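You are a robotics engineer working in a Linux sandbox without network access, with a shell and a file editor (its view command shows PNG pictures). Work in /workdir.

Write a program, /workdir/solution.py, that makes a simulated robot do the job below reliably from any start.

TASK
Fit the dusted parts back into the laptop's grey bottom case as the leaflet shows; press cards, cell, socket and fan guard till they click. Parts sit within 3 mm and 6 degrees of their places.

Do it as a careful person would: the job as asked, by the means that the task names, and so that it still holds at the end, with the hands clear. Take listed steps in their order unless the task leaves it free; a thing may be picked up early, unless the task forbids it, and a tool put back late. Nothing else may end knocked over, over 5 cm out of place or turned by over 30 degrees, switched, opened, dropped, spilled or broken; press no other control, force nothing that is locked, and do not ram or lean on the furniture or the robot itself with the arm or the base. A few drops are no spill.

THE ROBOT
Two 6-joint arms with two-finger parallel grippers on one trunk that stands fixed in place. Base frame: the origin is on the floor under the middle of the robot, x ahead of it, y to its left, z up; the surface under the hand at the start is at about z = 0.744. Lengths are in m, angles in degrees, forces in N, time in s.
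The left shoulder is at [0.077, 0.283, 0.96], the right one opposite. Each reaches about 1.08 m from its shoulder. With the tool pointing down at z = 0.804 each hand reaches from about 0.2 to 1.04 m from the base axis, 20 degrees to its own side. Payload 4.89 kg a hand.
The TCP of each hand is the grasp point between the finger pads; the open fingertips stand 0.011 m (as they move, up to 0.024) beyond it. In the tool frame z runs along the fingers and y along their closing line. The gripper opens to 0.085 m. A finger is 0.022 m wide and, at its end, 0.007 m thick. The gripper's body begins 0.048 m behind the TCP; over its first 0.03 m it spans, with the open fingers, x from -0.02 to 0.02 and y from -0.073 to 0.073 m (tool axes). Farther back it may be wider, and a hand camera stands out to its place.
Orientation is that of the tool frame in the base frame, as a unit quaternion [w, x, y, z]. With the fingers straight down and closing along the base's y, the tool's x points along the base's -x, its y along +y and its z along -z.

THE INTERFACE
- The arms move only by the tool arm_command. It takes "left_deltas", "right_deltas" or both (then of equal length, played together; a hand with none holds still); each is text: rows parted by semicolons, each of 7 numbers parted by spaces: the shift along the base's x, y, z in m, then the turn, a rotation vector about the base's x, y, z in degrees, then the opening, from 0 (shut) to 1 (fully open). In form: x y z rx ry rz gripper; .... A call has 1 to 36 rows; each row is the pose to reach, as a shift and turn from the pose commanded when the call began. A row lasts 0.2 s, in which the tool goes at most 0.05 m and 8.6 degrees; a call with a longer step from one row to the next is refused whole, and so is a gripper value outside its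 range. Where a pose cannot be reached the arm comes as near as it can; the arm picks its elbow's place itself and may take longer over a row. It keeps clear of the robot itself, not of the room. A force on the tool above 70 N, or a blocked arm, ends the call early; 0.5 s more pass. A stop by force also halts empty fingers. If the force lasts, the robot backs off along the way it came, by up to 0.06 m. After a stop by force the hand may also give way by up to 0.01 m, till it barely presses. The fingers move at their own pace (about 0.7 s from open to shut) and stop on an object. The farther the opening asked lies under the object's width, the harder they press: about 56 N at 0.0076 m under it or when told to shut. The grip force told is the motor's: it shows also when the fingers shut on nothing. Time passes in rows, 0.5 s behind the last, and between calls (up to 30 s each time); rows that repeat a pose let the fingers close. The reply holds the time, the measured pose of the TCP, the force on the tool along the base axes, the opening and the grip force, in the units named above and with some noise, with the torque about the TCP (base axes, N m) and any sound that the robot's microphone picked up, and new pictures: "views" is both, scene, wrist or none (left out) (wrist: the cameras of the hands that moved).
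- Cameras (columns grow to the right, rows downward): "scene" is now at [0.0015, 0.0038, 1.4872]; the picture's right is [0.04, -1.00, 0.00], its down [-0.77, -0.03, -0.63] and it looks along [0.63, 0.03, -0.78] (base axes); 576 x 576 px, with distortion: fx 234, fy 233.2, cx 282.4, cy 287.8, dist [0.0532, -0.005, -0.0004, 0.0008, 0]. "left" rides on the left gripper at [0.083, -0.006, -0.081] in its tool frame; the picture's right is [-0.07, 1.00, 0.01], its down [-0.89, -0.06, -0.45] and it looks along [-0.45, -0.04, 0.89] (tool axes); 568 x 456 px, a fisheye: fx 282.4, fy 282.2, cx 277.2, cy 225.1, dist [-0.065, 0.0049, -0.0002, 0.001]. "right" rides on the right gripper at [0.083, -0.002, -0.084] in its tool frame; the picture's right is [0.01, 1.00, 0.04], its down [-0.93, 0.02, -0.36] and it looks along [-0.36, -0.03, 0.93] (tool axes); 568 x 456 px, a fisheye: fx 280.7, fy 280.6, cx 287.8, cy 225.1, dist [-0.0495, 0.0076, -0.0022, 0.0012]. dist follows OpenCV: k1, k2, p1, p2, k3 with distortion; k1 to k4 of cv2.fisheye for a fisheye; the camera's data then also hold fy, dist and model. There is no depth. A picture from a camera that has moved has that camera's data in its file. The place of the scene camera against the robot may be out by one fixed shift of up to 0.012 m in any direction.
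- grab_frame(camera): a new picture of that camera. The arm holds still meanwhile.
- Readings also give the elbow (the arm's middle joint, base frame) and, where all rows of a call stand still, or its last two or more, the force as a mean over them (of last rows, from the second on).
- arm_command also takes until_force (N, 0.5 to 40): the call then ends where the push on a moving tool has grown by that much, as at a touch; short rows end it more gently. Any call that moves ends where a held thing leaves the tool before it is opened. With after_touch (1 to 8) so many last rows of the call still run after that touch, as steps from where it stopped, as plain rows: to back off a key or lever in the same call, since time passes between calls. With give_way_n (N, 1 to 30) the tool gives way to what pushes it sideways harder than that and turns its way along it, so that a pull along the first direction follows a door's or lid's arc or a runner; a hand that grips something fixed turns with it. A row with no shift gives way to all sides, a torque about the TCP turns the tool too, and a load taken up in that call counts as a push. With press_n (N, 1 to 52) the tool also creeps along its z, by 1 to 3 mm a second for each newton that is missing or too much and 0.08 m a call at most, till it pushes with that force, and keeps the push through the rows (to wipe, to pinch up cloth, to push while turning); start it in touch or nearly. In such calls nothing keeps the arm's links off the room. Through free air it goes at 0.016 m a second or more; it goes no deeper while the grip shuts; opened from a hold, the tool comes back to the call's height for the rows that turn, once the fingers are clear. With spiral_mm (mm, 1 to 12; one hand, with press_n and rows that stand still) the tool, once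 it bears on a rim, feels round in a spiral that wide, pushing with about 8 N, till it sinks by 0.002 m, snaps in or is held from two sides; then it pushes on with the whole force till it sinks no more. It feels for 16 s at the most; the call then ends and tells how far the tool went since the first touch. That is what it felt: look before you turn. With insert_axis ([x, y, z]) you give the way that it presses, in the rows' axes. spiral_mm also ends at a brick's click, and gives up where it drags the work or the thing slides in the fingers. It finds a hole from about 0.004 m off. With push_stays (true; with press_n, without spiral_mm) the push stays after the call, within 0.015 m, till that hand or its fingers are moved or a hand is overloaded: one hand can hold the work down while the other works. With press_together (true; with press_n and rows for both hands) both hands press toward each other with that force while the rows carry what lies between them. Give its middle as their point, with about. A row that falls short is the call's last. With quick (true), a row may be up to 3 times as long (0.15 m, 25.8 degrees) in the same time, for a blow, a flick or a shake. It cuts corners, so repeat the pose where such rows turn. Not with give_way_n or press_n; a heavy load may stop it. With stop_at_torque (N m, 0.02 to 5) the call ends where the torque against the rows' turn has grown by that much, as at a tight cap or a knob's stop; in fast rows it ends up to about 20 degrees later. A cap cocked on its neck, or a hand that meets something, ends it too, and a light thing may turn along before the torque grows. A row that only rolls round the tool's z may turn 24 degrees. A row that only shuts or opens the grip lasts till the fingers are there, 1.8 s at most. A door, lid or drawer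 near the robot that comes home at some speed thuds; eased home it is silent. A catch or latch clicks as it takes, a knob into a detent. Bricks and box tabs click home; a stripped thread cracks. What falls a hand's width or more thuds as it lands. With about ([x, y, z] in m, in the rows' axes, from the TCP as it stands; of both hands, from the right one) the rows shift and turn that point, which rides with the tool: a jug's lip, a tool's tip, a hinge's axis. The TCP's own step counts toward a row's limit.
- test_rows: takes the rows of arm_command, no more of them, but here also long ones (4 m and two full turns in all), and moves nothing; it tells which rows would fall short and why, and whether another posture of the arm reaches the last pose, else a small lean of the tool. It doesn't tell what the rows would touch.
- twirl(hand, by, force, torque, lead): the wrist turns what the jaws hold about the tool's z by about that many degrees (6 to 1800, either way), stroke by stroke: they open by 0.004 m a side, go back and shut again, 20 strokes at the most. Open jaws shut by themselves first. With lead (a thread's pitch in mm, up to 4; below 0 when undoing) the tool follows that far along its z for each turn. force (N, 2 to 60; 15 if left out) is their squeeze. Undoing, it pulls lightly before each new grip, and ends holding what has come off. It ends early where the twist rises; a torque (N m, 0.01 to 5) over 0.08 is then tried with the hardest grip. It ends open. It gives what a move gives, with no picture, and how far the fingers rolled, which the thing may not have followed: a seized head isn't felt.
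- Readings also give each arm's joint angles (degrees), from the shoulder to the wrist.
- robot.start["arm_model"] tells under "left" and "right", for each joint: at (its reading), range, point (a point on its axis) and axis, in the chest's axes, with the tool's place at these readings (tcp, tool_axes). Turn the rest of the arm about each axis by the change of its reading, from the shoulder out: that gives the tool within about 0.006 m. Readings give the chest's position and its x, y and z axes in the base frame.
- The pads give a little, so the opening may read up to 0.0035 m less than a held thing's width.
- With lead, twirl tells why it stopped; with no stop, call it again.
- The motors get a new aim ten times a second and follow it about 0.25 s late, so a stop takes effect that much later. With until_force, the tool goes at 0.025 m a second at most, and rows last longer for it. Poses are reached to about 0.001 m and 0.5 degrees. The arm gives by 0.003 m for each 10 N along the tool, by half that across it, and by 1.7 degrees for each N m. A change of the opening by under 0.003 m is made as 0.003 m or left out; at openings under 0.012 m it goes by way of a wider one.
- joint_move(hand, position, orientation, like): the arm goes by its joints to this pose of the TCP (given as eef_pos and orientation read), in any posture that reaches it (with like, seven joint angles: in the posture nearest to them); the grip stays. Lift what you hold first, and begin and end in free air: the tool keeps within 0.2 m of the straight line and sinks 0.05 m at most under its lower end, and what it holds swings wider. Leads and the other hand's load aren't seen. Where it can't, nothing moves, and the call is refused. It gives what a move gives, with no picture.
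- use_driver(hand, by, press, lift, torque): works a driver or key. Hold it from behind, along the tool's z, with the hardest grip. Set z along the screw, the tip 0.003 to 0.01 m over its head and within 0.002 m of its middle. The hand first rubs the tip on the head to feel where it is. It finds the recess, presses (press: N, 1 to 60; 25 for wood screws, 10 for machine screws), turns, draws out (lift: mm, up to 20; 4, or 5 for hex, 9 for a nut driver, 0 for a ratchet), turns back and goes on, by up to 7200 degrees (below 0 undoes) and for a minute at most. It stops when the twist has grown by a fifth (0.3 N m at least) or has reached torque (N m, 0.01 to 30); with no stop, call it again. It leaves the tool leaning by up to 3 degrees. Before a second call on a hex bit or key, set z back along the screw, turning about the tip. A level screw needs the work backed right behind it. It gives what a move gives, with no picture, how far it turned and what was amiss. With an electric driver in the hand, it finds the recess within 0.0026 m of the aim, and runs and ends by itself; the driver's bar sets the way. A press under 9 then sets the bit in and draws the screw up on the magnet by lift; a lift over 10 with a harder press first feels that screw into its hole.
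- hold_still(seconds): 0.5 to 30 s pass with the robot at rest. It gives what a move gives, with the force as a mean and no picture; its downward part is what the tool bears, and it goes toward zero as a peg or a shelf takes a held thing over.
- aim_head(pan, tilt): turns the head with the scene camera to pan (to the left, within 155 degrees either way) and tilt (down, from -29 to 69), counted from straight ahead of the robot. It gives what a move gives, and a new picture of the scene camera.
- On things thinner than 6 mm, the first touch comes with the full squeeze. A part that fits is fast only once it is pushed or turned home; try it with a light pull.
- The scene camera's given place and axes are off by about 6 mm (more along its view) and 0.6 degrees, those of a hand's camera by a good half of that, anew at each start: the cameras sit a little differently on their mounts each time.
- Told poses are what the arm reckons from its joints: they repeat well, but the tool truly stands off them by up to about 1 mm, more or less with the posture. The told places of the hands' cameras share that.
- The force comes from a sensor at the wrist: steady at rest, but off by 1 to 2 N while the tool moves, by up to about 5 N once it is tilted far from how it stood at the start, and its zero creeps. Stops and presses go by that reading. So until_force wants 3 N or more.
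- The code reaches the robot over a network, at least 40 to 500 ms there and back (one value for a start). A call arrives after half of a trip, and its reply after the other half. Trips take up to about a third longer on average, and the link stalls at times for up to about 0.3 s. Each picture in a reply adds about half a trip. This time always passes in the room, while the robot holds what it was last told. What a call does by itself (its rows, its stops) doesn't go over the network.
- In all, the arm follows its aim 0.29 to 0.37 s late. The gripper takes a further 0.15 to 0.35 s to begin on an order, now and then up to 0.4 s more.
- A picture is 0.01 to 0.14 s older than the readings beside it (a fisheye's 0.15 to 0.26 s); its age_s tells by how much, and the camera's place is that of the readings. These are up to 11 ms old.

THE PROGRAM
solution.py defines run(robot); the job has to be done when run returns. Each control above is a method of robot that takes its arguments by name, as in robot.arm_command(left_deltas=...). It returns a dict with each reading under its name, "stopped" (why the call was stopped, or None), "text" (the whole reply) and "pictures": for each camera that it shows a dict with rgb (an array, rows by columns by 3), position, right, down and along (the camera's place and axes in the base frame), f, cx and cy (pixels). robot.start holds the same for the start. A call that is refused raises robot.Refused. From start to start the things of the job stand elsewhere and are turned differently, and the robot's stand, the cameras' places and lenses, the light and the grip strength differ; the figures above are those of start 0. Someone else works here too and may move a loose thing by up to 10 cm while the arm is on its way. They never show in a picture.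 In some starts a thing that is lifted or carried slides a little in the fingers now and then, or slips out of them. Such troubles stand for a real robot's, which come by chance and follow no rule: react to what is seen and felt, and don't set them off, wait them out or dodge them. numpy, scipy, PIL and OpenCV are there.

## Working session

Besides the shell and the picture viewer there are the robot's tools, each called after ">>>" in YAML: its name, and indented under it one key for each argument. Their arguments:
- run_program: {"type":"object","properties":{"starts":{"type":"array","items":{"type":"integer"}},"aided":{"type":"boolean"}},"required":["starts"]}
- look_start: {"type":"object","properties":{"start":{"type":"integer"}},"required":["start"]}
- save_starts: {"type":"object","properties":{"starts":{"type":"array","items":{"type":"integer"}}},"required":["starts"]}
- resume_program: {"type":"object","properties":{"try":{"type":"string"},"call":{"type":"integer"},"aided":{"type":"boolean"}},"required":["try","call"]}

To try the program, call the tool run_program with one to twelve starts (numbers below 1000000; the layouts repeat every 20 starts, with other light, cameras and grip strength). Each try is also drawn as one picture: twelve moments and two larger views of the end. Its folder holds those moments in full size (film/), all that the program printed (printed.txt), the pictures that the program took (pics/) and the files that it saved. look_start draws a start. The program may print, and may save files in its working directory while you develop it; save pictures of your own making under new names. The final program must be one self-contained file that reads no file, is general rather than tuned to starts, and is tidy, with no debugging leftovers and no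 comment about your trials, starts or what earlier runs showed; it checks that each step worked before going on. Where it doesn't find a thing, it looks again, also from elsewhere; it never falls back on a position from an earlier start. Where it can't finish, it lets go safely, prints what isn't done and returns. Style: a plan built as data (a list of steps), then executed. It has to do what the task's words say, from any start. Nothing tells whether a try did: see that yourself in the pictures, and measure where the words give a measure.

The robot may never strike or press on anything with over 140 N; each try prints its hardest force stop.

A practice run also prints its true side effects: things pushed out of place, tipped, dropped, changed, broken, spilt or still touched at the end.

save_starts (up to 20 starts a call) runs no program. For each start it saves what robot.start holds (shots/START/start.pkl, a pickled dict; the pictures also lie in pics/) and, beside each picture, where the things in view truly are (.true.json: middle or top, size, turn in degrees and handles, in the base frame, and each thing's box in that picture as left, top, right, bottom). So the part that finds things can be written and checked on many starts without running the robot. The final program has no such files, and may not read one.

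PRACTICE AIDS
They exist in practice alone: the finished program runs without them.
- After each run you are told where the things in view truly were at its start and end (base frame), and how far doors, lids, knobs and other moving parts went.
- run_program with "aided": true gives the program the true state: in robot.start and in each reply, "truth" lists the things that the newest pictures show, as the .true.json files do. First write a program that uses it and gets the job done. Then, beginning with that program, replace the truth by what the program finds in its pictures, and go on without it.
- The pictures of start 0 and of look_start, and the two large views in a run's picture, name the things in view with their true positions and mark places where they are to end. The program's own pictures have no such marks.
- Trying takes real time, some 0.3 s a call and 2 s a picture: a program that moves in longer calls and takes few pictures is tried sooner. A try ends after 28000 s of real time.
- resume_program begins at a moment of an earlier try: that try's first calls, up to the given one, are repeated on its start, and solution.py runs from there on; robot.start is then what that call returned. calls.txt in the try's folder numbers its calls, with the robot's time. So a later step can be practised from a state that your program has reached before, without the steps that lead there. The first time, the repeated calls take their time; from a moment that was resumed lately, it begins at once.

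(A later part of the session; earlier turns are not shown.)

>>> run_program:
  starts: [160,161,162,163,164,165,166,167,168,169,178,112]

```text
start 160: the program ran to its end; ended at 972 s after 579 calls; force stops 0; side effects: none; picture: runs/053_start160/film.png
truly, at the start (base frame, m): dusted mainboard middle [0.716, 0.294, 0.767], turned -172.0 degrees; laptop processor middle [0.631, 0.192, 0.76], turned 100.0 degrees; copper heat pipe middle [0.732, 0.393, 0.757], turned 87.0 degrees; laptop fan middle [0.648, 0.409, 0.755], turned 168.0 degrees; laptop battery middle [0.903, -0.225, 0.756], turned 92.0 degrees; laptop disk middle [0.818, -0.19, 0.763], turned 85.0 degrees; laptop speaker middle [0.724, -0.155, 0.755], turned -141.0 degrees; laptop speaker middle [0.663, -0.26, 0.755], turned -64.0 degrees; port board middle [0.815, -0.306, 0.762], turned -87.0 degrees; steel fan guard middle [0.644, 0.331, 0.759], turned 98.0 degrees; laptop memory card middle [0.641, 0.109, 0.759], turned 64.0 degrees; laptop memory card middle [0.645, 0.01, 0.759], turned 99.0 degrees; wireless card middle [0.644, -0.069, 0.759], turned 73.0 degrees; flash card middle [0.652, -0.127, 0.759], turned -93.0 degrees; charging socket middle [0.591, -0.009, 0.75], turned 18.0 degrees; blue work tray middle [0.771, 0.062, 0.753], turned -87.0 degrees
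truly, at the end (base frame, m): dusted mainboard middle [0.864, 0.056, 0.764], turned -87.0 degrees; laptop processor middle [0.883, 0.112, 0.762], turned -87.0 degrees; copper heat pipe middle [0.881, 0.16, 0.763], turned -87.0 degrees; laptop fan middle [0.858, 0.192, 0.76], turned -87.0 degrees; laptop battery middle [0.762, 0.116, 0.761], turned -87.0 degrees; laptop disk middle [0.769, -0.043, 0.764], turned -87.0 degrees; laptop speaker middle [0.721, -0.052, 0.76], turned -87.0 degrees; laptop speaker middle [0.71, 0.171, 0.76], turned -87.0 degrees; port board middle [0.858, -0.07, 0.761], turned -87.0 degrees; steel fan guard middle [0.858, 0.192, 0.763], turned -177.0 degrees; laptop memory card middle [0.898, 0.036, 0.762], turned -87.0 degrees; laptop memory card middle [0.842, 0.033, 0.762], turned -87.0 degrees; wireless card middle [0.828, 0.126, 0.762], turned -87.0 degrees; flash card middle [0.845, -0.024, 0.762], turned -87.0 degrees; clock cell middle [0.906, -0.02, 0.761], turned -177.0 degrees; charging socket middle [0.914, -0.07, 0.761], turned -87.0 degrees

start 161: the program ran to its end; ended at 1101 s after 567 calls; force stops 0; side effects: none; picture: runs/053_start161/film.png
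truly, at the start (base frame, m): dusted mainboard middle [0.663, 0.25, 0.768], turned 126.0 degrees; laptop processor middle [0.582, 0.085, 0.757], turned -75.0 degrees; copper heat pipe middle [0.674, 0.262, 0.753], turned 90.0 degrees; laptop fan middle [0.602, 0.322, 0.752], turned -91.0 degrees; laptop battery middle [0.815, -0.349, 0.753], turned 85.0 degrees; laptop disk middle [0.731, -0.282, 0.761], turned -88.0 degrees; laptop speaker middle [0.596, -0.326, 0.753], turned -5.0 degrees; laptop speaker middle [0.57, -0.371, 0.753], turned -3.0 degrees; port board middle [0.717, -0.411, 0.76], turned -86.0 degrees; steel fan guard middle [0.598, 0.223, 0.757], turned -86.0 degrees; laptop memory card middle [0.583, 0.011, 0.757], turned 90.0 degrees; laptop memory card middle [0.574, -0.084, 0.757], turned 86.0 degrees; wireless card middle [0.576, -0.172, 0.757], turned -71.0 degrees; flash card middle [0.569, -0.231, 0.757], turned -88.0 degrees; clock cell middle [0.581, 0.152, 0.757], turned 90.0 degrees; charging socket middle [0.753, -0.489, 0.747], turned -2.0 degrees
truly, at the end (base frame, m): dusted mainboard middle [0.798, -0.066, 0.762], turned -91.0 degrees; laptop processor middle [0.822, -0.012, 0.76], turned -91.0 degrees; copper heat pipe middle [0.823, 0.035, 0.76], turned -91.0 degrees; laptop fan middle [0.803, 0.069, 0.757], turned -91.0 degrees; laptop battery middle [0.701, 0.001, 0.758], turned -91.0 degrees; laptop disk middle [0.696, -0.157, 0.762], turned -91.0 degrees; laptop speaker middle [0.647, -0.163, 0.758], turned -91.0 degrees; laptop speaker middle [0.654, 0.061, 0.758], turned 89.0 degrees; port board middle [0.781, -0.191, 0.759], turned -91.0 degrees; steel fan guard middle [0.803, 0.069, 0.761], turned -91.0 degrees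; laptop memory card middle [0.829, -0.089, 0.759], turned -91.0 degrees; laptop memory card middle [0.773, -0.088, 0.759], turned -91.0 degrees; wireless card middle [0.768, 0.007, 0.759], turned -91.0 degrees; flash card middle [0.772, -0.145, 0.759], turned -92.0 degrees; clock cell middle [0.833, -0.146, 0.759], turned 172.0 degrees; blue plug middle [0.532, -0.647, 0.746], turned 33.0 degrees
The memory card: stopped in row 22 (left hand): the held thing left the tool; the commanded pose is now the measured one.

start 162: the program ran to its end; ended at 1101 s after 584 calls; force stops 0; side effects: none; picture: runs/053_start162/film.png
truly, at the start (base frame, m): dusted mainboard middle [0.777, 0.366, 0.76], turned -152.0 degrees; laptop processor middle [0.674, 0.169, 0.749], turned 109.0 degrees; copper heat pipe middle [0.77, 0.345, 0.746], turned -80.0 degrees; laptop fan middle [0.688, 0.41, 0.744], turned -140.0 degrees; laptop battery middle [0.935, -0.288, 0.745], turned 93.0 degrees; laptop disk middle [0.777, -0.211, 0.751], turned 112.0 degrees; laptop speaker middle [0.754, -0.354, 0.745], turned 126.0 degrees; laptop speaker middle [0.67, -0.26, 0.745], turned -35.0 degrees; port board middle [0.828, -0.349, 0.752], turned -8.0 degrees; steel fan guard middle [0.694, 0.308, 0.749], turned 82.0 degrees; laptop memory card middle [0.674, 0.096, 0.749], turned -75.0 degrees; laptop memory card middle [0.67, -0.007, 0.749], turned -125.0 degrees; wireless card middle [0.679, -0.088, 0.749], turned 78.0 degrees; flash card middle [0.674, -0.155, 0.749], turned -79.0 degrees; clock cell middle [0.673, 0.231, 0.749], turned 79.0 degrees; charging socket middle [0.701, -0.355, 0.745], turned -154.0 degrees
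truly, at the end (base frame, m): dusted mainboard middle [0.898, 0.02, 0.754], turned -90.0 degrees; laptop processor middle [0.92, 0.075, 0.752], turned -90.0 degrees; copper heat pipe middle [0.921, 0.122, 0.752], turned -90.0 degrees; laptop fan middle [0.9, 0.156, 0.749], turned -90.0 degrees; laptop battery middle [0.799, 0.086, 0.75], turned -90.0 degrees; laptop disk middle [0.797, -0.073, 0.754], turned -90.0 degrees; laptop speaker middle [0.748, -0.079, 0.75], turned 90.0 degrees; laptop speaker middle [0.751, 0.145, 0.75], turned -90.0 degrees; port board middle [0.883, -0.105, 0.751], turned -90.0 degrees; steel fan guard middle [0.9, 0.156, 0.753], turned 0.0 degrees; laptop memory card middle [0.93, -0.002, 0.751], turned -90.0 degrees; laptop memory card middle [0.874, -0.002, 0.751], turned -90.0 degrees; wireless card middle [0.866, 0.092, 0.751], turned -90.0 degrees; flash card middle [0.873, -0.059, 0.751], turned -91.0 degrees; clock cell middle [0.934, -0.059, 0.751], turned -177.0 degrees; charging socket middle [0.94, -0.109, 0.75], turned -90.0 degrees

start 163: the program ran to its end; ended at 1068 s after 552 calls; force stops 0; side effects: none; picture: runs/053_start163/film.png
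truly, at the start (base frame, m): dusted mainboard middle [0.764, 0.004, 0.767], turned 84.0 degrees; laptop processor middle [0.655, -0.051, 0.756], turned -105.0 degrees; copper heat pipe middle [0.773, 0.12, 0.753], turned -90.0 degrees; laptop fan middle [0.701, 0.191, 0.751], turned -85.0 degrees; laptop battery middle [0.875, -0.517, 0.752], turned 85.0 degrees; laptop disk middle [0.792, -0.472, 0.76], turned 89.0 degrees; laptop speaker middle [0.709, -0.419, 0.752], turned 127.0 degrees; laptop speaker middle [0.676, -0.563, 0.752], turned 3.0 degrees; port board middle [0.766, -0.592, 0.758], turned 25.0 degrees; steel fan guard middle [0.687, 0.077, 0.756], turned 79.0 degrees; laptop memory card middle [0.658, -0.137, 0.756], turned 119.0 degrees; laptop memory card middle [0.654, -0.236, 0.756], turned 78.0 degrees; wireless card middle [0.642, -0.311, 0.756], turned -85.0 degrees; flash card middle [0.639, -0.377, 0.756], turned -75.0 degrees; clock cell middle [0.664, 0.008, 0.756], turned 82.0 degrees; charging socket middle [0.648, -0.531, 0.752], turned 94.0 degrees
truly, at the end (base frame, m): dusted mainboard middle [0.872, -0.22, 0.761], turned -94.0 degrees; laptop processor middle [0.897, -0.167, 0.759], turned -94.0 degrees; copper heat pipe middle [0.901, -0.119, 0.759], turned -94.0 degrees; laptop fan middle [0.883, -0.084, 0.756], turned -94.0 degrees; laptop battery middle [0.778, -0.148, 0.757], turned -93.0 degrees; laptop disk middle [0.766, -0.307, 0.761], turned -93.0 degrees; laptop speaker middle [0.734, -0.087, 0.757], turned -94.0 degrees; laptop speaker middle [0.717, -0.31, 0.757], turned 87.0 degrees; port board middle [0.85, -0.344, 0.758], turned -93.0 degrees; steel fan guard middle [0.883, -0.084, 0.76], turned 86.0 degrees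; laptop memory card middle [0.902, -0.244, 0.758], turned -94.0 degrees; laptop memory card middle [0.846, -0.241, 0.758], turned -94.0 degrees; wireless card middle [0.844, -0.146, 0.758], turned -94.0 degrees; flash card middle [0.842, -0.297, 0.758], turned -94.0 degrees; clock cell middle [0.903, -0.301, 0.758], turned 101.0 degrees; charging socket middle [0.907, -0.352, 0.757], turned -95.0 degrees

start 164: the program ran to its end; ended at 974 s after 555 calls; force stops 0; side effects: none; picture: runs/053_start164/film.png
truly, at the start (base frame, m): dusted mainboard middle [0.855, 0.288, 0.773], turned 135.0 degrees; laptop processor middle [0.607, 0.157, 0.764], turned 91.0 degrees; copper heat pipe middle [0.711, 0.331, 0.761], turned -88.0 degrees; laptop fan middle [0.622, 0.401, 0.759], turned -163.0 degrees; laptop battery middle [0.886, -0.295, 0.76], turned 88.0 degrees; laptop disk middle [0.773, -0.268, 0.767], turned 96.0 degrees; laptop speaker middle [0.668, -0.192, 0.759], turned 91.0 degrees; laptop speaker middle [0.63, -0.342, 0.759], turned -85.0 degrees; port board middle [0.781, -0.358, 0.767], turned 100.0 degrees; steel fan guard middle [0.625, 0.292, 0.763], turned -81.0 degrees; laptop memory card middle [0.611, 0.077, 0.763], turned 101.0 degrees; laptop memory card middle [0.621, -0.024, 0.763], turned 88.0 degrees; wireless card middle [0.62, -0.102, 0.763], turned -107.0 degrees; flash card middle [0.619, -0.165, 0.763], turned 90.0 degrees; clock cell middle [0.61, 0.215, 0.763], turned -108.0 degrees; charging socket middle [0.634, -0.248, 0.76], turned 134.0 degrees
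truly, at the end (base frame, m): dusted mainboard middle [0.838, 0.011, 0.768], turned -88.0 degrees; laptop processor middle [0.858, 0.067, 0.766], turned -88.0 degrees; copper heat pipe middle [0.858, 0.113, 0.767], turned -88.0 degrees; laptop fan middle [0.836, 0.147, 0.764], turned -88.0 degrees; laptop battery middle [0.737, 0.073, 0.765], turned -88.0 degrees; laptop disk middle [0.742, -0.086, 0.768], turned -88.0 degrees; laptop speaker middle [0.693, -0.094, 0.764], turned 92.0 degrees; laptop speaker middle [0.687, 0.13, 0.764], turned -88.0 degrees; port board middle [0.828, -0.115, 0.766], turned -88.0 degrees; steel fan guard middle [0.836, 0.147, 0.768], turned -88.0 degrees; laptop memory card middle [0.871, -0.01, 0.766], turned -88.0 degrees; laptop memory card middle [0.815, -0.012, 0.766], turned -88.0 degrees; wireless card middle [0.804, 0.081, 0.766], turned -88.0 degrees; flash card middle [0.816, -0.069, 0.766], turned -88.0 degrees; clock cell middle [0.877, -0.067, 0.766], turned -5.0 degrees; charging socket middle [0.886, -0.117, 0.765], turned -89.0 degrees
The port board: stopped in row 14 (right hand): the held thing left the tool; the commanded pose is now the measured one.

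start 165: the program ran to its end; ended at 1231 s after 630 calls; force stops 0; side effects: none; picture: runs/053_start165/film.png
truly, at the start (base frame, m): dusted mainboard middle [0.955, 0.2, 0.768], turned 136.0 degrees; laptop processor middle [0.699, 0.074, 0.759], turned 93.0 degrees; copper heat pipe middle [0.791, 0.23, 0.756], turned 77.0 degrees; laptop fan middle [0.696, 0.293, 0.754], turned 154.0 degrees; laptop battery middle [0.967, -0.342, 0.755], turned 110.0 degrees; laptop disk middle [0.851, -0.31, 0.762], turned 97.0 degrees; laptop speaker middle [0.731, -0.443, 0.754], turned 45.0 degrees; laptop speaker middle [0.8, -0.392, 0.754], turned 122.0 degrees; port board middle [0.883, -0.449, 0.76], turned 138.0 degrees; steel fan guard middle [0.702, 0.208, 0.758], turned 94.0 degrees; laptop memory card middle [0.701, -0.007, 0.758], turned 83.0 degrees; laptop memory card middle [0.707, -0.11, 0.758], turned 84.0 degrees; wireless card middle [0.718, -0.187, 0.758], turned 85.0 degrees; flash card middle [0.723, -0.247, 0.758], turned -57.0 degrees; clock cell middle [0.692, 0.131, 0.758], turned -99.0 degrees; charging socket middle [0.706, -0.345, 0.755], turned 167.0 degrees
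truly, at the end (base frame, m): dusted mainboard middle [0.927, -0.064, 0.763], turned -86.0 degrees; laptop processor middle [0.945, -0.007, 0.761], turned -87.0 degrees; copper heat pipe middle [0.943, 0.04, 0.761], turned -86.0 degrees; laptop fan middle [0.919, 0.072, 0.759], turned -86.0 degrees; laptop battery middle [0.824, -0.005, 0.76], turned -86.0 degrees; laptop disk middle [0.834, -0.164, 0.763], turned -86.0 degrees; laptop speaker middle [0.771, 0.049, 0.759], turned 94.0 degrees; laptop speaker middle [0.785, -0.174, 0.759], turned -86.0 degrees; port board middle [0.922, -0.189, 0.76], turned -85.0 degrees; steel fan guard middle [0.919, 0.072, 0.762], turned 94.0 degrees; laptop memory card middle [0.96, -0.084, 0.761], turned -86.0 degrees; laptop memory card middle [0.904, -0.087, 0.761], turned -86.0 degrees; wireless card middle [0.89, 0.006, 0.761], turned -86.0 degrees; flash card middle [0.908, -0.144, 0.761], turned -86.0 degrees; clock cell middle [0.969, -0.14, 0.76], turned -13.0 degrees; charging socket middle [0.979, -0.189, 0.76], turned -87.0 degrees
The memory card: stopped in row 5 (right hand): the held thing left the tool; the commanded pose is now the measured one.
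The wireless card: stopped in row 15 (right hand): the held thing left the tool; the commanded pose is now the measured one.

start 166: the program ran to its end; ended at 1358 s after 732 calls; force stops 0; side effects: none; picture: runs/053_start166/film.png
truly, at the start (base frame, m): dusted mainboard middle [0.689, 0.214, 0.761], turned -83.0 degrees; laptop processor middle [0.671, 0.092, 0.751], turned 90.0 degrees; copper heat pipe middle [0.772, 0.215, 0.745], turned -85.0 degrees; laptop fan middle [0.771, 0.355, 0.746], turned -15.0 degrees; laptop battery middle [0.978, -0.301, 0.748], turned 92.0 degrees; laptop disk middle [0.872, -0.288, 0.755], turned -35.0 degrees; laptop speaker middle [0.764, -0.324, 0.747], turned -22.0 degrees; laptop speaker middle [0.794, -0.392, 0.747], turned -97.0 degrees; port board middle [0.868, -0.387, 0.754], turned 39.0 degrees; laptop memory card middle [0.684, 0.019, 0.751], turned 109.0 degrees; laptop memory card middle [0.689, -0.083, 0.751], turned -77.0 degrees; wireless card middle [0.705, -0.164, 0.751], turned -86.0 degrees; flash card middle [0.708, -0.219, 0.751], turned -86.0 degrees; charging socket middle [0.742, -0.359, 0.747], turned -97.0 degrees; blue work tray middle [0.817, -0.026, 0.744], turned -83.0 degrees; laptop bottom case middle [0.858, -0.021, 0.748], turned -83.0 degrees
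truly, at the end (base frame, m): dusted mainboard middle [0.91, -0.027, 0.756], turned -83.0 degrees; laptop processor middle [0.926, 0.029, 0.754], turned -83.0 degrees; copper heat pipe middle [0.921, 0.076, 0.754], turned -83.0 degrees; laptop fan middle [0.895, 0.108, 0.751], turned -83.0 degrees; laptop battery middle [0.803, 0.027, 0.753], turned -83.0 degrees; laptop disk middle [0.822, -0.131, 0.756], turned -83.0 degrees; laptop speaker middle [0.774, -0.144, 0.752], turned -83.0 degrees; laptop speaker middle [0.749, 0.078, 0.752], turned -82.0 degrees; port board middle [0.911, -0.153, 0.753], turned -83.0 degrees; steel fan guard middle [0.895, 0.108, 0.755], turned 97.0 degrees; laptop memory card middle [0.889, -0.052, 0.754], turned -83.0 degrees; laptop memory card middle [0.945, -0.045, 0.754], turned -82.0 degrees; wireless card middle [0.87, 0.04, 0.754], turned -83.0 degrees; flash card middle [0.896, -0.109, 0.754], turned -83.0 degrees; clock cell middle [0.957, -0.101, 0.753], turned 120.0 degrees; charging socket middle [0.968, -0.15, 0.753], turned -84.0 degrees
The mainboard: stopped in row 5 (left hand): the held thing left the tool; the commanded pose is now the measured one.
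The fan: stopped in row 17 (left hand): the held thing left the tool; the commanded pose is now the measured one.
The heat pipe: it isn't in its seat.
The battery: stopped in row 5 (right hand): the held thing left the tool; the commanded pose is now the measured one.

start 167: the program ran to its end; ended at 1093 s after 572 calls; force stops 0; side effects: none; picture: runs/053_start167/film.png
truly, at the start (base frame, m): dusted mainboard middle [0.82, 0.325, 0.775], turned 98.0 degrees; laptop processor middle [0.682, 0.122, 0.764], turned 76.0 degrees; laptop fan middle [0.695, 0.327, 0.759], turned -102.0 degrees; laptop battery middle [0.926, -0.313, 0.76], turned -84.0 degrees; laptop disk middle [0.811, -0.319, 0.768], turned -176.0 degrees; laptop speaker middle [0.715, -0.403, 0.76], turned -47.0 degrees; laptop speaker middle [0.677, -0.282, 0.76], turned 13.0 degrees; port board middle [0.805, -0.397, 0.767], turned 74.0 degrees; steel fan guard middle [0.699, 0.25, 0.764], turned -94.0 degrees; laptop memory card middle [0.676, 0.033, 0.764], turned 88.0 degrees; laptop memory card middle [0.68, -0.06, 0.764], turned -87.0 degrees; wireless card middle [0.67, -0.139, 0.764], turned -99.0 degrees; flash card middle [0.672, -0.209, 0.764], turned -67.0 degrees; clock cell middle [0.678, 0.178, 0.764], turned -79.0 degrees; charging socket middle [0.65, -0.365, 0.76], turned 130.0 degrees; blue work tray middle [0.806, -0.025, 0.757], turned -91.0 degrees
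truly, at the end (base frame, m): dusted mainboard middle [0.899, -0.04, 0.769], turned -91.0 degrees; laptop processor middle [0.922, 0.015, 0.767], turned -91.0 degrees; copper heat pipe middle [0.924, 0.062, 0.767], turned -91.0 degrees; laptop fan middle [0.902, 0.096, 0.764], turned -91.0 degrees; laptop battery middle [0.801, 0.028, 0.765], turned -91.0 degrees; laptop disk middle [0.796, -0.13, 0.769], turned -92.0 degrees; laptop speaker middle [0.747, -0.136, 0.765], turned -91.0 degrees; laptop speaker middle [0.754, 0.088, 0.765], turned 89.0 degrees; port board middle [0.882, -0.164, 0.766], turned -91.0 degrees; steel fan guard middle [0.902, 0.096, 0.768], turned -91.0 degrees; laptop memory card middle [0.93, -0.063, 0.767], turned -91.0 degrees; laptop memory card middle [0.874, -0.062, 0.767], turned -92.0 degrees; wireless card middle [0.868, 0.033, 0.767], turned -92.0 degrees; flash card middle [0.873, -0.119, 0.767], turned -91.0 degrees; clock cell middle [0.934, -0.12, 0.766], turned -70.0 degrees; blue plug middle [0.66, -0.521, 0.753], turned -38.0 degrees

start 168: the program ran to its end; ended at 1051 s after 494 calls; force stops 0; side effects: none; picture: runs/053_start168/film.png
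truly, at the start (base frame, m): dusted mainboard middle [0.793, 0.161, 0.758], turned -14.0 degrees; laptop processor middle [0.627, 0.051, 0.748], turned 70.0 degrees; copper heat pipe middle [0.751, 0.215, 0.744], turned 85.0 degrees; laptop fan middle [0.68, 0.268, 0.743], turned -111.0 degrees; laptop battery middle [0.841, -0.39, 0.744], turned 84.0 degrees; laptop disk middle [0.731, -0.336, 0.751], turned -48.0 degrees; laptop speaker middle [0.627, -0.404, 0.743], turned 164.0 degrees; laptop speaker middle [0.594, -0.452, 0.743], turned 12.0 degrees; port board middle [0.722, -0.462, 0.75], turned 115.0 degrees; steel fan guard middle [0.66, 0.182, 0.747], turned 82.0 degrees; laptop memory card middle [0.622, -0.023, 0.747], turned -109.0 degrees; laptop memory card middle [0.611, -0.124, 0.747], turned 87.0 degrees; wireless card middle [0.607, -0.21, 0.747], turned -87.0 degrees; flash card middle [0.605, -0.271, 0.747], turned -84.0 degrees; clock cell middle [0.635, 0.111, 0.747], turned 79.0 degrees; charging socket middle [0.559, -0.144, 0.738], turned 90.0 degrees
truly, at the end (base frame, m): dusted mainboard middle [0.838, -0.118, 0.752], turned -95.0 degrees; laptop processor middle [0.865, -0.066, 0.75], turned -95.0 degrees; copper heat pipe middle [0.87, -0.019, 0.75], turned -96.0 degrees; laptop fan middle [0.851, 0.016, 0.748], turned -95.0 degrees; laptop battery middle [0.745, -0.044, 0.749], turned -95.0 degrees; laptop disk middle [0.729, -0.202, 0.752], turned -95.0 degrees; laptop speaker middle [0.68, -0.205, 0.748], turned 84.0 degrees; laptop speaker middle [0.702, 0.018, 0.748], turned 85.0 degrees; port board middle [0.812, -0.242, 0.749], turned -95.0 degrees; steel fan guard middle [0.851, 0.016, 0.751], turned 85.0 degrees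; laptop memory card middle [0.867, -0.143, 0.75], turned -95.0 degrees; laptop memory card middle [0.812, -0.138, 0.75], turned -95.0 degrees; wireless card middle [0.813, -0.044, 0.75], turned -95.0 degrees; flash card middle [0.806, -0.195, 0.75], turned -95.0 degrees; clock cell middle [0.867, -0.201, 0.749], turned 83.0 degrees; blue plug middle [0.532, -0.674, 0.736], turned 22.0 degrees

start 169: the program ran to its end; ended at 995 s after 545 calls; force stops 0; side effects: none; picture: runs/053_start169/film.png
truly, at the start (base frame, m): dusted mainboard middle [0.868, 0.349, 0.765], turned -76.0 degrees; laptop processor middle [0.598, 0.178, 0.758], turned -112.0 degrees; copper heat pipe middle [0.698, 0.348, 0.754], turned -89.0 degrees; laptop fan middle [0.615, 0.418, 0.753], turned 120.0 degrees; laptop battery middle [0.856, -0.28, 0.754], turned 89.0 degrees; laptop disk middle [0.757, -0.204, 0.761], turned -179.0 degrees; laptop speaker middle [0.607, -0.258, 0.753], turned 106.0 degrees; laptop speaker middle [0.681, -0.334, 0.753], turned 119.0 degrees; port board middle [0.753, -0.333, 0.76], turned -89.0 degrees; steel fan guard middle [0.612, 0.308, 0.757], turned -97.0 degrees; laptop memory card middle [0.599, 0.091, 0.757], turned -95.0 degrees; laptop memory card middle [0.597, -0.002, 0.757], turned 74.0 degrees; wireless card middle [0.601, -0.083, 0.757], turned 65.0 degrees; flash card middle [0.606, -0.148, 0.757], turned -112.0 degrees; clock cell middle [0.594, 0.232, 0.757], turned -69.0 degrees; charging socket middle [0.638, -0.32, 0.754], turned 99.0 degrees
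truly, at the end (base frame, m): dusted mainboard middle [0.819, 0.025, 0.762], turned -89.0 degrees; laptop processor middle [0.841, 0.08, 0.76], turned -89.0 degrees; copper heat pipe middle [0.841, 0.128, 0.76], turned -89.0 degrees; laptop fan middle [0.819, 0.162, 0.758], turned -89.0 degrees; laptop battery middle [0.719, 0.09, 0.759], turned -89.0 degrees; laptop disk middle [0.72, -0.069, 0.762], turned -90.0 degrees; laptop speaker middle [0.67, 0.147, 0.758], turned 91.0 degrees; laptop speaker middle [0.671, -0.076, 0.758], turned 91.0 degrees; port board middle [0.807, -0.1, 0.759], turned -90.0 degrees; steel fan guard middle [0.819, 0.162, 0.761], turned -89.0 degrees; laptop memory card middle [0.852, 0.003, 0.76], turned -89.0 degrees; laptop memory card middle [0.796, 0.003, 0.76], turned -89.0 degrees; wireless card middle [0.786, 0.096, 0.76], turned -89.0 degrees; flash card middle [0.797, -0.054, 0.76], turned -89.0 degrees; clock cell middle [0.858, -0.053, 0.759], turned -150.0 degrees; blue plug middle [0.576, -0.541, 0.746], turned -48.0 degrees

start 178: the program ran to its end; ended at 1087 s after 608 calls; force stops 0; side effects: none; picture: runs/053_start178/film.png
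truly, at the start (base frame, m): dusted mainboard middle [0.898, 0.205, 0.772], turned -8.0 degrees; laptop processor middle [0.646, 0.043, 0.763], turned 70.0 degrees; copper heat pipe middle [0.75, 0.212, 0.76], turned -91.0 degrees; laptop fan middle [0.671, 0.268, 0.758], turned -13.0 degrees; laptop battery middle [0.87, -0.414, 0.759], turned -81.0 degrees; laptop disk middle [0.772, -0.375, 0.766], turned 106.0 degrees; laptop speaker middle [0.673, -0.495, 0.758], turned 174.0 degrees; laptop speaker middle [0.69, -0.433, 0.758], turned 82.0 degrees; port board middle [0.781, -0.472, 0.766], turned -91.0 degrees; steel fan guard middle [0.659, 0.177, 0.763], turned -91.0 degrees; laptop memory card middle [0.642, -0.045, 0.763], turned -85.0 degrees; laptop memory card middle [0.635, -0.138, 0.763], turned -70.0 degrees; wireless card middle [0.639, -0.217, 0.763], turned -95.0 degrees; flash card middle [0.633, -0.284, 0.763], turned 91.0 degrees; clock cell middle [0.64, 0.103, 0.763], turned -107.0 degrees; charging socket middle [0.651, -0.406, 0.759], turned -142.0 degrees
truly, at the end (base frame, m): dusted mainboard middle [0.859, -0.114, 0.767], turned -91.0 degrees; laptop processor middle [0.882, -0.06, 0.766], turned -92.0 degrees; copper heat pipe middle [0.884, -0.012, 0.766], turned -91.0 degrees; laptop fan middle [0.866, 0.021, 0.763], turned -91.0 degrees; laptop battery middle [0.762, -0.046, 0.764], turned -92.0 degrees; laptop disk middle [0.758, -0.205, 0.767], turned -91.0 degrees; laptop speaker middle [0.709, -0.211, 0.763], turned 89.0 degrees; laptop speaker middle [0.715, 0.013, 0.763], turned 89.0 degrees; port board middle [0.843, -0.239, 0.765], turned -92.0 degrees; steel fan guard middle [0.866, 0.021, 0.767], turned -91.0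 degrees; laptop memory card middle [0.891, -0.137, 0.765], turned -91.0 degrees; laptop memory card middle [0.835, -0.136, 0.765], turned -92.0 degrees; wireless card middle [0.829, -0.042, 0.765], turned -92.0 degrees; flash card middle [0.833, -0.193, 0.765], turned -92.0 degrees; blue plug middle [0.59, -0.672, 0.751], turned 20.0 degrees; red plug middle [0.652, -0.649, 0.752], turned -1.0 degrees
The fan: it has been moved.
The cell: it isn't in its seat.
The cell: something is in the fingers' way.

start 112: the program ran to its end; ended at 1205 s after 573 calls; force stops 0; side effects: none; picture: runs/053_start112/film.png
truly, at the start (base frame, m): dusted mainboard middle [0.616, 0.376, 0.762], turned 29.0 degrees; laptop processor middle [0.593, 0.2, 0.751], turned 84.0 degrees; copper heat pipe middle [0.676, 0.392, 0.748], turned 95.0 degrees; laptop fan middle [0.589, 0.42, 0.746], turned 35.0 degrees; laptop battery middle [0.881, -0.202, 0.747], turned 96.0 degrees; laptop disk middle [0.776, -0.204, 0.754], turned -72.0 degrees; laptop speaker middle [0.636, -0.301, 0.746], turned 178.0 degrees; laptop speaker middle [0.685, -0.218, 0.746], turned 176.0 degrees; port board middle [0.794, -0.296, 0.754], turned -85.0 degrees; steel fan guard middle [0.601, 0.334, 0.751], turned -85.0 degrees; laptop memory card middle [0.602, 0.122, 0.751], turned 102.0 degrees; laptop memory card middle [0.614, 0.015, 0.751], turned 74.0 degrees; wireless card middle [0.619, -0.057, 0.751], turned -63.0 degrees; flash card middle [0.631, -0.12, 0.751], turned -66.0 degrees; clock cell middle [0.591, 0.256, 0.751], turned 92.0 degrees; charging socket middle [0.691, -0.279, 0.747], turned 34.0 degrees
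truly, at the end (base frame, m): dusted mainboard middle [0.831, 0.067, 0.755], turned -85.0 degrees; laptop processor middle [0.848, 0.124, 0.754], turned -85.0 degrees; copper heat pipe middle [0.844, 0.171, 0.754], turned -85.0 degrees; laptop fan middle [0.82, 0.202, 0.751], turned -85.0 degrees; laptop battery middle [0.726, 0.123, 0.752], turned -85.0 degrees; laptop disk middle [0.74, -0.035, 0.755], turned -84.0 degrees; laptop speaker middle [0.673, 0.177, 0.751], turned 95.0 degrees; laptop speaker middle [0.692, -0.046, 0.751], turned 95.0 degrees; port board middle [0.829, -0.058, 0.753], turned -85.0 degrees; steel fan guard middle [0.82, 0.202, 0.755], turned -85.0 degrees; laptop memory card middle [0.865, 0.048, 0.753], turned -85.0 degrees; laptop memory card middle [0.809, 0.043, 0.753], turned -84.0 degrees; wireless card middle [0.793, 0.136, 0.753], turned -84.0 degrees; flash card middle [0.815, -0.014, 0.753], turned -84.0 degrees; clock cell middle [0.876, -0.008, 0.753], turned 99.0 degrees; charging socket middle [0.886, -0.057, 0.752], turned -85.0 degrees
```

```bash
cd /workdir/dev; python lg.py 053 bad; python lg.py 053 cell
```

```text
== 053_start112 16 fitted 1178 s
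== 053_start160 16 fitted 950 s
== 053_start161 17 fitted 1070 s
memory  : see#92 76/27 @[ 35 -175 3] l w30 lean 24 stand2.5 ** 22 (left hand): the held t** see#96 71/43 @[-31 -39 0] l w30 lean 24 stand2.5 v1.5 chec#103(0.0 0.7 1.5) snap@10/3 t=619
== 053_start162 16 fitted 1078 s
== 053_start163 16 fitted 1044 s
== 053_start164 18 fitted 941 s
port bo : see#115 68/21 @[379 -19 3] r w36 ** 14 (right hand): the held ** see#119 56/29 @[254 15 4] tilt 22 r w36 v0.5 chec#125(0.5 -0.1 0.3) t=736
== 053_start165 16 fitted 1206 s
mainboa : see#30 66/16 @[-250 97 7] l w26 lean -16 RELAY b47.1 see#35 61/12 @[-22 -57 6] tilt 1 r w26 lean -4 v0.5 chec#42(0.3 0.2 0.2) t=253
memory  : see#86 76/28 @[ 43 -172 4] r w30 lean -24 stand2.5 ** 5 (right hand): the held t** see#91 79/37 @[65 30 8] tilt 3 r w30 lean -24 slide 8 stand2.5 in_h#96(-0.7 0.9 0.1 r0,1,-2) v1.5 chec#98(0.1 -0.2 1.5) snap@26/4 t=667
wireles : see#116 74/27 @[ 121 -166 3] r w30 lean -24 ** 15 (right hand): the held ** see#120 60/32 @[ 40 -111 6] tilt 23 r w27 lean -24 stand2.5 v2.2 chec#127(-0.0 0.3 1.0) snap@44/4 t=888
== 053_start166 16 fitted 1335 s
mainboa : see#30 49/49 @[-254 -140 8] l w26 lean 4 ** 5 (left hand): the held th** see#35 56/15 @[-253 -138 7] l w26 lean 4 v1.1 chec#42(0.6 0.5 0.5) t=224
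fan : see#84 17/17 see#86 71/14 @[-385 -41 -4] l w54 ** 17 (left hand): the held t** see#92 66/17 @[-85 3 8] tilt 11 l w54 v0.1 chec#101(-0.2 0.0 0.7) t=524
heat pi : see#113 49/33 @[-244 -55 -8] tilt 10 l w14 lean 28 stand2.3 in_h#117(-0.2 0.3 -0.0)s36 seat#117(1.1 0.4 0.1)s57 v-0.9 chec#119(-0.0 -0.1 0.3)s39 see#119 26 **it isn't in its seat** see#121 37/37 ..5 more.. see#142 49/31 @[-89 72 2] t=734
battery : see#208 68/34 @[293 84 -5] r w54 ** 5 (right hand): the held t** see#213 74/16 @[-28 -62 5] tilt 2 r w54 v1.2 chec#220(-0.2 -0.0 0.5) t=1256
== 053_start167 17 fitted 1063 s
== 053_start168 16 fitted 1024 s
== 053_start169 16 fitted 972 s
== 053_start178 16 fitted 1064 s
fan : see#46 71/9 @[-366 -150 -4] l w54 pick#50(0.2 0.6 -0.3)s9 **it has been moved** see#52 73/15 @[-360 -97 -4] l w54 v0.4 chec#60(0.2 0.5 0.5) t=322
cell : see#96 70/26 @[-200 -176 3] tilt 4 r w20 stand4.8 v4.0 chec#102(1.7 1.4 -2.5 r3,1,0)s20 see#102 14 **it isn't in its seat** see#104 79/76 @[79 87 7] tilt 20 r w20 lean 24 stand3.2 b4.9 **blocked** see#108 63/62 @[78 86 6] tilt 20 r w20 lean -36 stand3.2 pick#110(-0.2 0.0 1.1) in_h#113(2.8 0.1 -1.0) seat#113(0.2 -1.1 0.0)s56 v0.9 chec#115(0.3 0.1 1.7) snap@-0/1 t=666
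== 053_start112 16 fitted 1178 s
cell : see#102 79/31 l w20 lean 8 stand4.2 v0.1 chec#108(-2.5 0.0 -0.4 r0,3,0) snap@14/3 t=725
== 053_start160 16 fitted 950 s
cell : see#100 74/30 l w20 lean -16 stand3.3 in_h#104(0.0 0.5 0.8 r-4,0,0) v3.2 chec#106(-0.1 0.2 1.1 r-5,0,-1) snap@8/2 t=576
== 053_start161 17 fitted 1070 s
cell : see#105 73/29 l w20 lean -16 stand3.3 in_h#109(0.1 0.4 0.8 r-4,-0,0) v3.7 chec#111(0.1 0.1 1.4 r-5,-1,0) snap@0/1 t=691
== 053_start162 16 fitted 1078 s
cell : see#100 74/30 l w20 lean -28 stand3.2 v3.1 chec#106(-0.0 0.4 1.5) snap@21/5 t=661
== 053_start163 16 fitted 1044 s
cell : see#91 81/27 r w20 stand4.8 v3.8 chec#97(-0.4 -0.2 0.9) snap@24/4 t=612
== 053_start164 18 fitted 941 s
cell : see#87 80/33 l w20 lean -16 stand3.3 in_h#91(0.2 0.5 0.6 r-3,0,0) v3.3 chec#93(-0.1 -0.2 0.5 r-4,-1,0) snap@12/1 t=526
== 053_start165 16 fitted 1206 s
cell : see#100 85/42 r w20 lean -12 stand3.9 v3.2 chec#106(0.3 -0.5 1.4) snap@16/3 t=723
== 053_start166 16 fitted 1335 s
cell : see#160 79/27 r w20 lean -12 stand3.9 in_h#164(-0.2 0.1 -0.6 r6,-0,-0) v2.5 chec#166(0.1 0.6 0.9 r3,0,-0) snap@1/1 t=918
== 053_start167 17 fitted 1063 s
cell : see#100 70/26 r w20 lean -8 stand4.2 in_h#104(-0.9 -0.5 0.7 r1,-5,-0) v3.8 chec#106(-0.3 0.3 1.7) snap@27/3 t=661
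== 053_start168 16 fitted 1024 s
cell : see#84 83/36 r w20 stand4.8 v-1.0 chec#90(-1.9 -0.4 0.1) snap@1/0 t=592
== 053_start169 16 fitted 972 s
cell : see#90 92/39 l w20 lean -8 stand4.2 in_h#94(-0.1 -1.0 -0.3 r2,0,-0)s45 v2.9 chec#96(-0.3 -0.2 0.8 r-4,1,-0) snap@8/2 t=567
== 053_start178 16 fitted 1064 s
cell : see#96 70/26 @[-200 -176 3] tilt 4 r w20 stand4.8 v4.0 chec#102(1.7 1.4 -2.5 r3,1,0)s20 see#102 14 **it isn't in its seat** see#104 79/76 @[79 87 7] tilt 20 r w20 lean 24 stand3.2 b4.9 **blocked** see#108 63/62 @[78 86 6] tilt 20 r w20 lean -36 stand3.2 pick#110(-0.2 0.0 1.1) in_h#113(2.8 0.1 -1.0) seat#113(0.2 -1.1 0.0)s56 v0.9 chec#115(0.3 0.1 1.7) snap@-0/1 t=666
```

```bash
cd /workdir/dev; for s in 161 164 167; do echo == $s; awk '/STATE 15/{f=1} f' ../runs/053_start$s/log.txt | grep -v ' mv ' | grep -v 'fit seat' | cut -c1-150 | head -24; done; grep FIND_CASE ../runs/053*/log.txt | cut -c9-; python lg.py 053_start166
```

```text
== 161
 STATE 15 call 554
  fit review heat pipe pics [175, 176, 177, 178] moved 0.22 -0.34 0.81 0.52 0.28 0.36 score 0.64 n 456
  fit review port board pics [175, 176, 177, 178] moved 0.12 -0.28 0.45 -0.44 -0.04 0.13 score 0.57 n 530
  fit review disk pics [175, 176, 177, 178] moved -0.18 0.23 0.53 0.27 -0.14 -0.09 score 0.84 n 332
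  fit review battery pics [175, 176, 177, 178] moved 0.30 -0.19 0.86 1.46 0.05 0.15 score 0.65 n 394
  fit review speaker pics [175, 176, 177, 178] moved -0.06 0.75 1.59 0.07 1.97 -0.25 score 0.68 n 211
  fit review speaker pics [175, 176, 177, 178] moved -0.52 0.35 3.51 -0.51 2.84 -0.34 score 0.68 n 174
  measure speaker pics [179, 180] at [ 648.3 -163.1  753.6] yaw 88.6 tilt 4.9 e 0.69 c 0.94
  measure speaker pics [179, 180] at [ 639.1 -205.5  752.8] yaw 68.8 tilt 0.0 e 0.19 c 0.71
  measure speaker pics [179, 180] at [ 575.1 -224.2  754.9] yaw 0.4 tilt 11.1 e 0.33 c 0.50
  measure speaker, on its side pics [179, 180] at [ 709.8 -210.7  729.7] yaw 179.0 tilt 18.7 e 0.78 c 0.96
  measure speaker, on its side pics [179, 180] at [ 643.1 -162.9  747. ] yaw -91.1 tilt 22.8 e 0.64 c 0.95
  measure speaker, on its side pics [179, 180] at [ 638.8 -190.9  750.7] yaw -92.9 tilt 19.2 e 0.44 c 0.87
  measure speaker, upside down pics [179, 180] at [ 657.  -207.4  743. ] yaw 3.9 tilt 5.4 e 0.28 c 0.82
  measure speaker, upside down pics [179, 180] at [ 653.1 -191.6  748.6] yaw 88.7 tilt 0.0 e 0.46 c 0.80
  measure speaker, upside down pics [179, 180] at [ 639.4 -193.4  743.9] yaw -92.0 tilt 9.4 e 0.46 c 0.85
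 FIND speaker at [112. -98.   2.] tilt 5
 FIT_PART speaker True t=1096
 STATE 15 call 566
== 164
 STATE 15 call 538
  fit review heat pipe pics [163, 164, 165, 166] moved 0.78 0.04 0.35 0.46 -0.00 0.10 score 0.64 n 486
  fit review port board pics [163, 164, 165, 166] moved 0.07 0.08 0.14 -0.60 0.39 -0.04 score 0.60 n 533
  fit review disk pics [163, 164, 165, 166] moved 0.47 0.68 0.44 0.01 0.03 -0.02 score 0.82 n 360
  fit review battery pics [163, 164, 165, 166] moved 0.19 -0.36 0.34 1.19 -0.43 -0.35 score 0.64 n 376
  fit review speaker pics [163, 164, 165, 166] moved 0.67 -0.16 3.08 -0.26 -2.56 0.40 score 0.77 n 174
  fit review speaker pics [163, 164, 165, 166] moved -0.65 0.56 3.05 -0.15 2.73 -0.22 score 0.74 n 183
  measure speaker pics [167, 168] at [687.7 130.  759.8] yaw -88.1 tilt 4.2 e 0.66 c 0.95
  measure speaker pics [167, 168] at [700.  152.  760.2] yaw 91.5 tilt 0.0 e 0.32 c 0.51
  measure speaker pics [167, 168] at [685.7 174.6 754.1] yaw 3.4 tilt 10.8 e 0.31 c 0.53
  measure speaker, on its side pics [167, 168] at [742.1 175.1 744. ] yaw -176.5 tilt 21.6 e 0.78 c 0.95
  measure speaker, on its side pics [167, 168] at [680.2 133.2 738.6] yaw -88.3 tilt 14.5 e 0.69 c 0.94
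  measure speaker, on its side pics [167, 168] at [763.5 177.7 739.5] yaw -0.3 tilt 19.1 e 0.65 c 0.95
  measure speaker, upside down pics [167, 168] at [700.6 130.5 759.7] yaw -88.4 tilt 0.0 e 0.40 c 0.87
  measure speaker, upside down pics [167, 168] at [699.3 115.8 761.9] yaw 87.8 tilt 6.1 e 0.34 c 0.93
  measure speaker, upside down pics [167, 168] at [738.1 172.1 761.6] yaw -177.4 tilt 20.4 e 0.58 c 0.95
 FIND speaker at [-112.  -97.    1.] tilt 4
 FIT_PART speaker True t=963
 STATE 14 call 550
  measure speaker pics [169, 170] at [694.  -93.8 759.4] yaw -88.4 tilt 5.5 e 0.70 c 0.95
  measure speaker pics [169, 170] at [ 625.1 -164.8  750.8] yaw 1.0 tilt 4.1 e 0.28 c 0.48
  measure speaker pics [169, 170] at [ 685.3 -136.2  759. ] yaw 67.6 tilt 0.0 e 0.19 c 0.73
  measure speaker, on its side pics [169, 170] at [680.9 -91.  739.8] yaw -88.2 tilt 4.3 e 0.72 c 0.92
  measure speaker, on its side pics [169, 170] at [ 706.3 -141.   746.3] yaw -177.0 tilt 8.4 e 0.50 c 0.90
== 167
 STATE 15 call 559
  fit review heat pipe pics [174, 175, 176, 177] moved 0.37 -0.21 0.27 0.48 -0.05 0.14 score 0.62 n 379
  fit review port board pics [174, 175, 176, 177] moved -0.36 0.10 0.63 -0.57 0.26 -0.13 score 0.59 n 528
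  fit review disk pics [174, 175, 176, 177] moved 0.14 0.72 -0.01 0.43 0.01 -0.38 score 0.79 n 323
  fit review battery pics [174, 175, 176, 177] moved 0.25 0.46 0.42 1.37 -0.21 -0.36 score 0.61 n 304
  fit review speaker pics [174, 175, 176, 177] moved 0.79 0.81 3.38 0.99 -3.90 0.05 score 0.81 n 174
  fit review speaker pics [174, 175, 176, 177] moved -0.30 0.42 2.66 -0.49 1.69 0.23 score 0.71 n 174
  measure speaker pics [178, 179] at [755.2  87.7 759.8] yaw 88.7 tilt 6.8 e 0.61 c 0.90
  measure speaker pics [178, 179] at [768.  108.9 759.8] yaw 89.1 tilt 0.0 e 0.32 c 0.53
  measure speaker pics [178, 179] at [759.7 134.7 744.9] yaw 179.9 tilt 0.0 e 0.22 c 0.38
  measure speaker, on its side pics [178, 179] at [747.8  87.1 752.6] yaw -91.2 tilt 16.0 e 0.66 c 0.97
  measure speaker, on its side pics [178, 179] at [743.4  72.9 750.5] yaw -91.1 tilt 0.0 e 0.49 c 0.97
  measure speaker, on its side pics [178, 179] at [801.5 126.5 753.2] yaw 178.8 tilt 25.3 e 0.68 c 0.95
  measure speaker, upside down pics [178, 179] at [819.5 127.8 756. ] yaw 178.3 tilt 11.1 e 0.54 c 0.94
  measure speaker, upside down pics [178, 179] at [767.8  85.7 759.1] yaw -91.3 tilt 0.0 e 0.49 c 0.88
  measure speaker, upside down pics [178, 179] at [768.3 108.8 759. ] yaw 88.8 tilt 0.0 e 0.49 c 0.92
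 FIND speaker at [-112.  -95.    1.] tilt 7
 FIT_PART speaker True t=1087
 STATE 14 call 571
053_start112/log.txt: FIND_CASE floor 745.29 mount -0.61 -1.67 5.38 0.10 -0.01 -0.20
053_start112/log.txt: FIND_CASE floor 745.99 mount -2.09 -0.27 2.73 -0.15 -0.24 0.13
053_start160/log.txt: FIND_CASE floor 754.19 mount 0.42 1.37 7.29 0.14 -0.14 -0.42
053_start160/log.txt: FIND_CASE floor 755.19 mount -2.06 -1.65 -3.84 0.12 -0.03 0.21
053_start161/log.txt: FIND_CASE floor 751.99 mount -2.60 0.94 1.74 -0.13 -0.13 -0.04
053_start161/log.txt: FIND_CASE floor 751.99 mount -1.72 1.13 1.04 -0.26 0.12 -0.26
053_start162/log.txt: FIND_CASE floor 744.29 mount -5.43 -2.59 -0.68 -0.16 -0.16 -0.26
053_start162/log.txt: FIND_CASE floor 744.19 mount 4.63 -1.94 -1.28 -0.01 -0.19 -0.23
053_start163/log.txt: FIND_CASE floor 750.79 mount -3.78 1.43 6.09 0.19 -0.31 -0.06
053_start163/log.txt: FIND_CASE floor 750.69 mount 1.15 0.44 4.14 0.09 -0.14 -0.35
053_start164/log.txt: FIND_CASE floor 758.39 mount 0.34 0.55 2.83 0.08 0.03 -0.44
053_start164/log.txt: FIND_CASE floor 758.09 mount -0.65 1.45 -2.51 -0.06 0.18 -0.27
053_start165/log.txt: FIND_CASE floor 753.69 mount 3.14 -1.28 3.06 -0.00 -0.24 0.18
053_start165/log.txt: FIND_CASE floor 753.29 mount 0.29 1.47 7.35 -0.05 0.32 -0.02
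053_start166/log.txt: FIND_CASE floor 746.19 mount -0.77 -2.59 -2.43 -0.16 0.13 -0.13
053_start166/log.txt: FIND_CASE floor 746.39 mount 0.53 -0.41 -0.19 -0.13 0.07 -0.05
053_start167/log.txt: FIND_CASE floor 758.89 mount -4.86 0.64 3.04 -0.25 0.28 -0.14
053_start167/log.txt: FIND_CASE floor 759.19 mount 0.07 -1.19 -6.70 -0.23 0.10 -0.00
053_start168/log.txt: FIND_CASE floor 742.69 mount -0.35 5.53 -1.82 -0.20 -0.04 0.16
053_start168/log.txt: FIND_CASE floor 742.39 mount 0.63 3.94 -0.43 -0.14 -0.35 0.12
053_start169/log.txt: FIND_CASE floor 752.39 mount -2.22 -0.99 8.21 0.02 0.21 -0.23
053_start169/log.txt: FIND_CASE floor 752.89 mount 1.65 2.69 -3.08 -0.40 -0.06 -0.01
053_start178/log.txt: FIND_CASE floor 757.19 mount -0.37 -3.69 0.05 0.15 0.39 0.13
053_start178/log.txt: FIND_CASE floor 757.89 mount -1.94 2.54 1.94 -0.21 0.42 0.10
== 053_start166 16 fitted 1335 s
x : touch-0.5 floor 746.19 touch1.4 floor 746.39
mainboa : see#30 49/49 @[-254 -140 8] l w26 lean 4 ** 5 (left hand): the held th** see#35 56/15 @[-253 -138 7] l w26 lean 4 v1.1 chec#42(0.6 0.5 0.5) t=224
process : see#44 21/20 ..7 more.. see#76 74/48 l w35 lean -24 seat#80(1.2 0.9 0.1)s52 v0.7 chec#82(0.2 0.0 -0.3)s48 see#82 38 t=413
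fan : see#84 17/17 see#86 71/14 @[-385 -41 -4] l w54 ** 17 (left hand): the held t** see#92 66/17 @[-85 3 8] tilt 11 l w54 v0.1 chec#101(-0.2 0.0 0.7) t=524
fan gua : see#103 48/48 see#105 67/67 l w58 v1.6 chec#111(0.2 -0.2 1.5) snap@8/0 t=592
heat pi : see#113 49/33 @[-244 -55 -8] tilt 10 l w14 lean 28 stand2.3 in_h#117(-0.2 0.3 -0.0)s36 seat#117(1.1 0.4 0.1)s57 v-0.9 chec#119(-0.0 -0.1 0.3)s39 see#119 26 **it isn't in its seat** see#121 37/37 ..5 more.. see#142 49/31 @[-89 72 2] t=734
memory  : see#144 69/41 l w68 lean -28 stand0.7 v1.6 chec#150(-0.1 -0.2 2.1) snap@16/2 t=802
memory  : see#152 64/38 r w30 lean -24 stand2.5 v2.5 chec#158(-0.1 0.4 1.3) snap@14/3 t=859
cell : see#160 79/27 r w20 lean -12 stand3.9 in_h#164(-0.2 0.1 -0.6 r6,-0,-0) v2.5 chec#166(0.1 0.6 0.9 r3,0,-0) snap@1/1 t=918
flash c : see#168 73/22 r w42 lean -24 stand2.5 v2.7 chec#174(-0.1 -0.0 2.7 r0,-2,-0)s56 snap@18/3 t=970
wireles : see#176 75/30 l w30 lean -24 v2.5 chec#182(0.2 0.3 1.9)s56 snap@32/5 t=1031
socket : see#184 83/36 r w18 lean -8 seat#188(-0.8 -1.2 -0.0)s56 v1.6 chec#190(-0.0 0.6 1.8 r4,-1,-0) snap@42/2 t=1093
port bo : see#192 67/18 r w36 v0.8 chec#198(0.2 0.2 0.6) t=1136
disk : see#200 73/33 r w4 v0.1 chec#206(-0.1 -0.1 0.3) t=1181
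battery : see#208 68/34 @[293 84 -5] r w54 ** 5 (right hand): the held t** see#213 74/16 @[-28 -62 5] tilt 2 r w54 v1.2 chec#220(-0.2 -0.0 0.5) t=1256
speaker : see#222 71/65 r w56 v0.8 chec#228(-0.1 0.8 0.5 r4,-0,0) t=1300
speaker : see#230 70/17 r w56 v0.8 chec#236(-0.3 0.8 0.7 r4,-0,-0) t=1340
x : revi#238(-0.0 -0.1 1.0) revi#238(-0.1 0.2 0.9) revi#238(0.1 0.7 1.5 r1,-2,-0)
```

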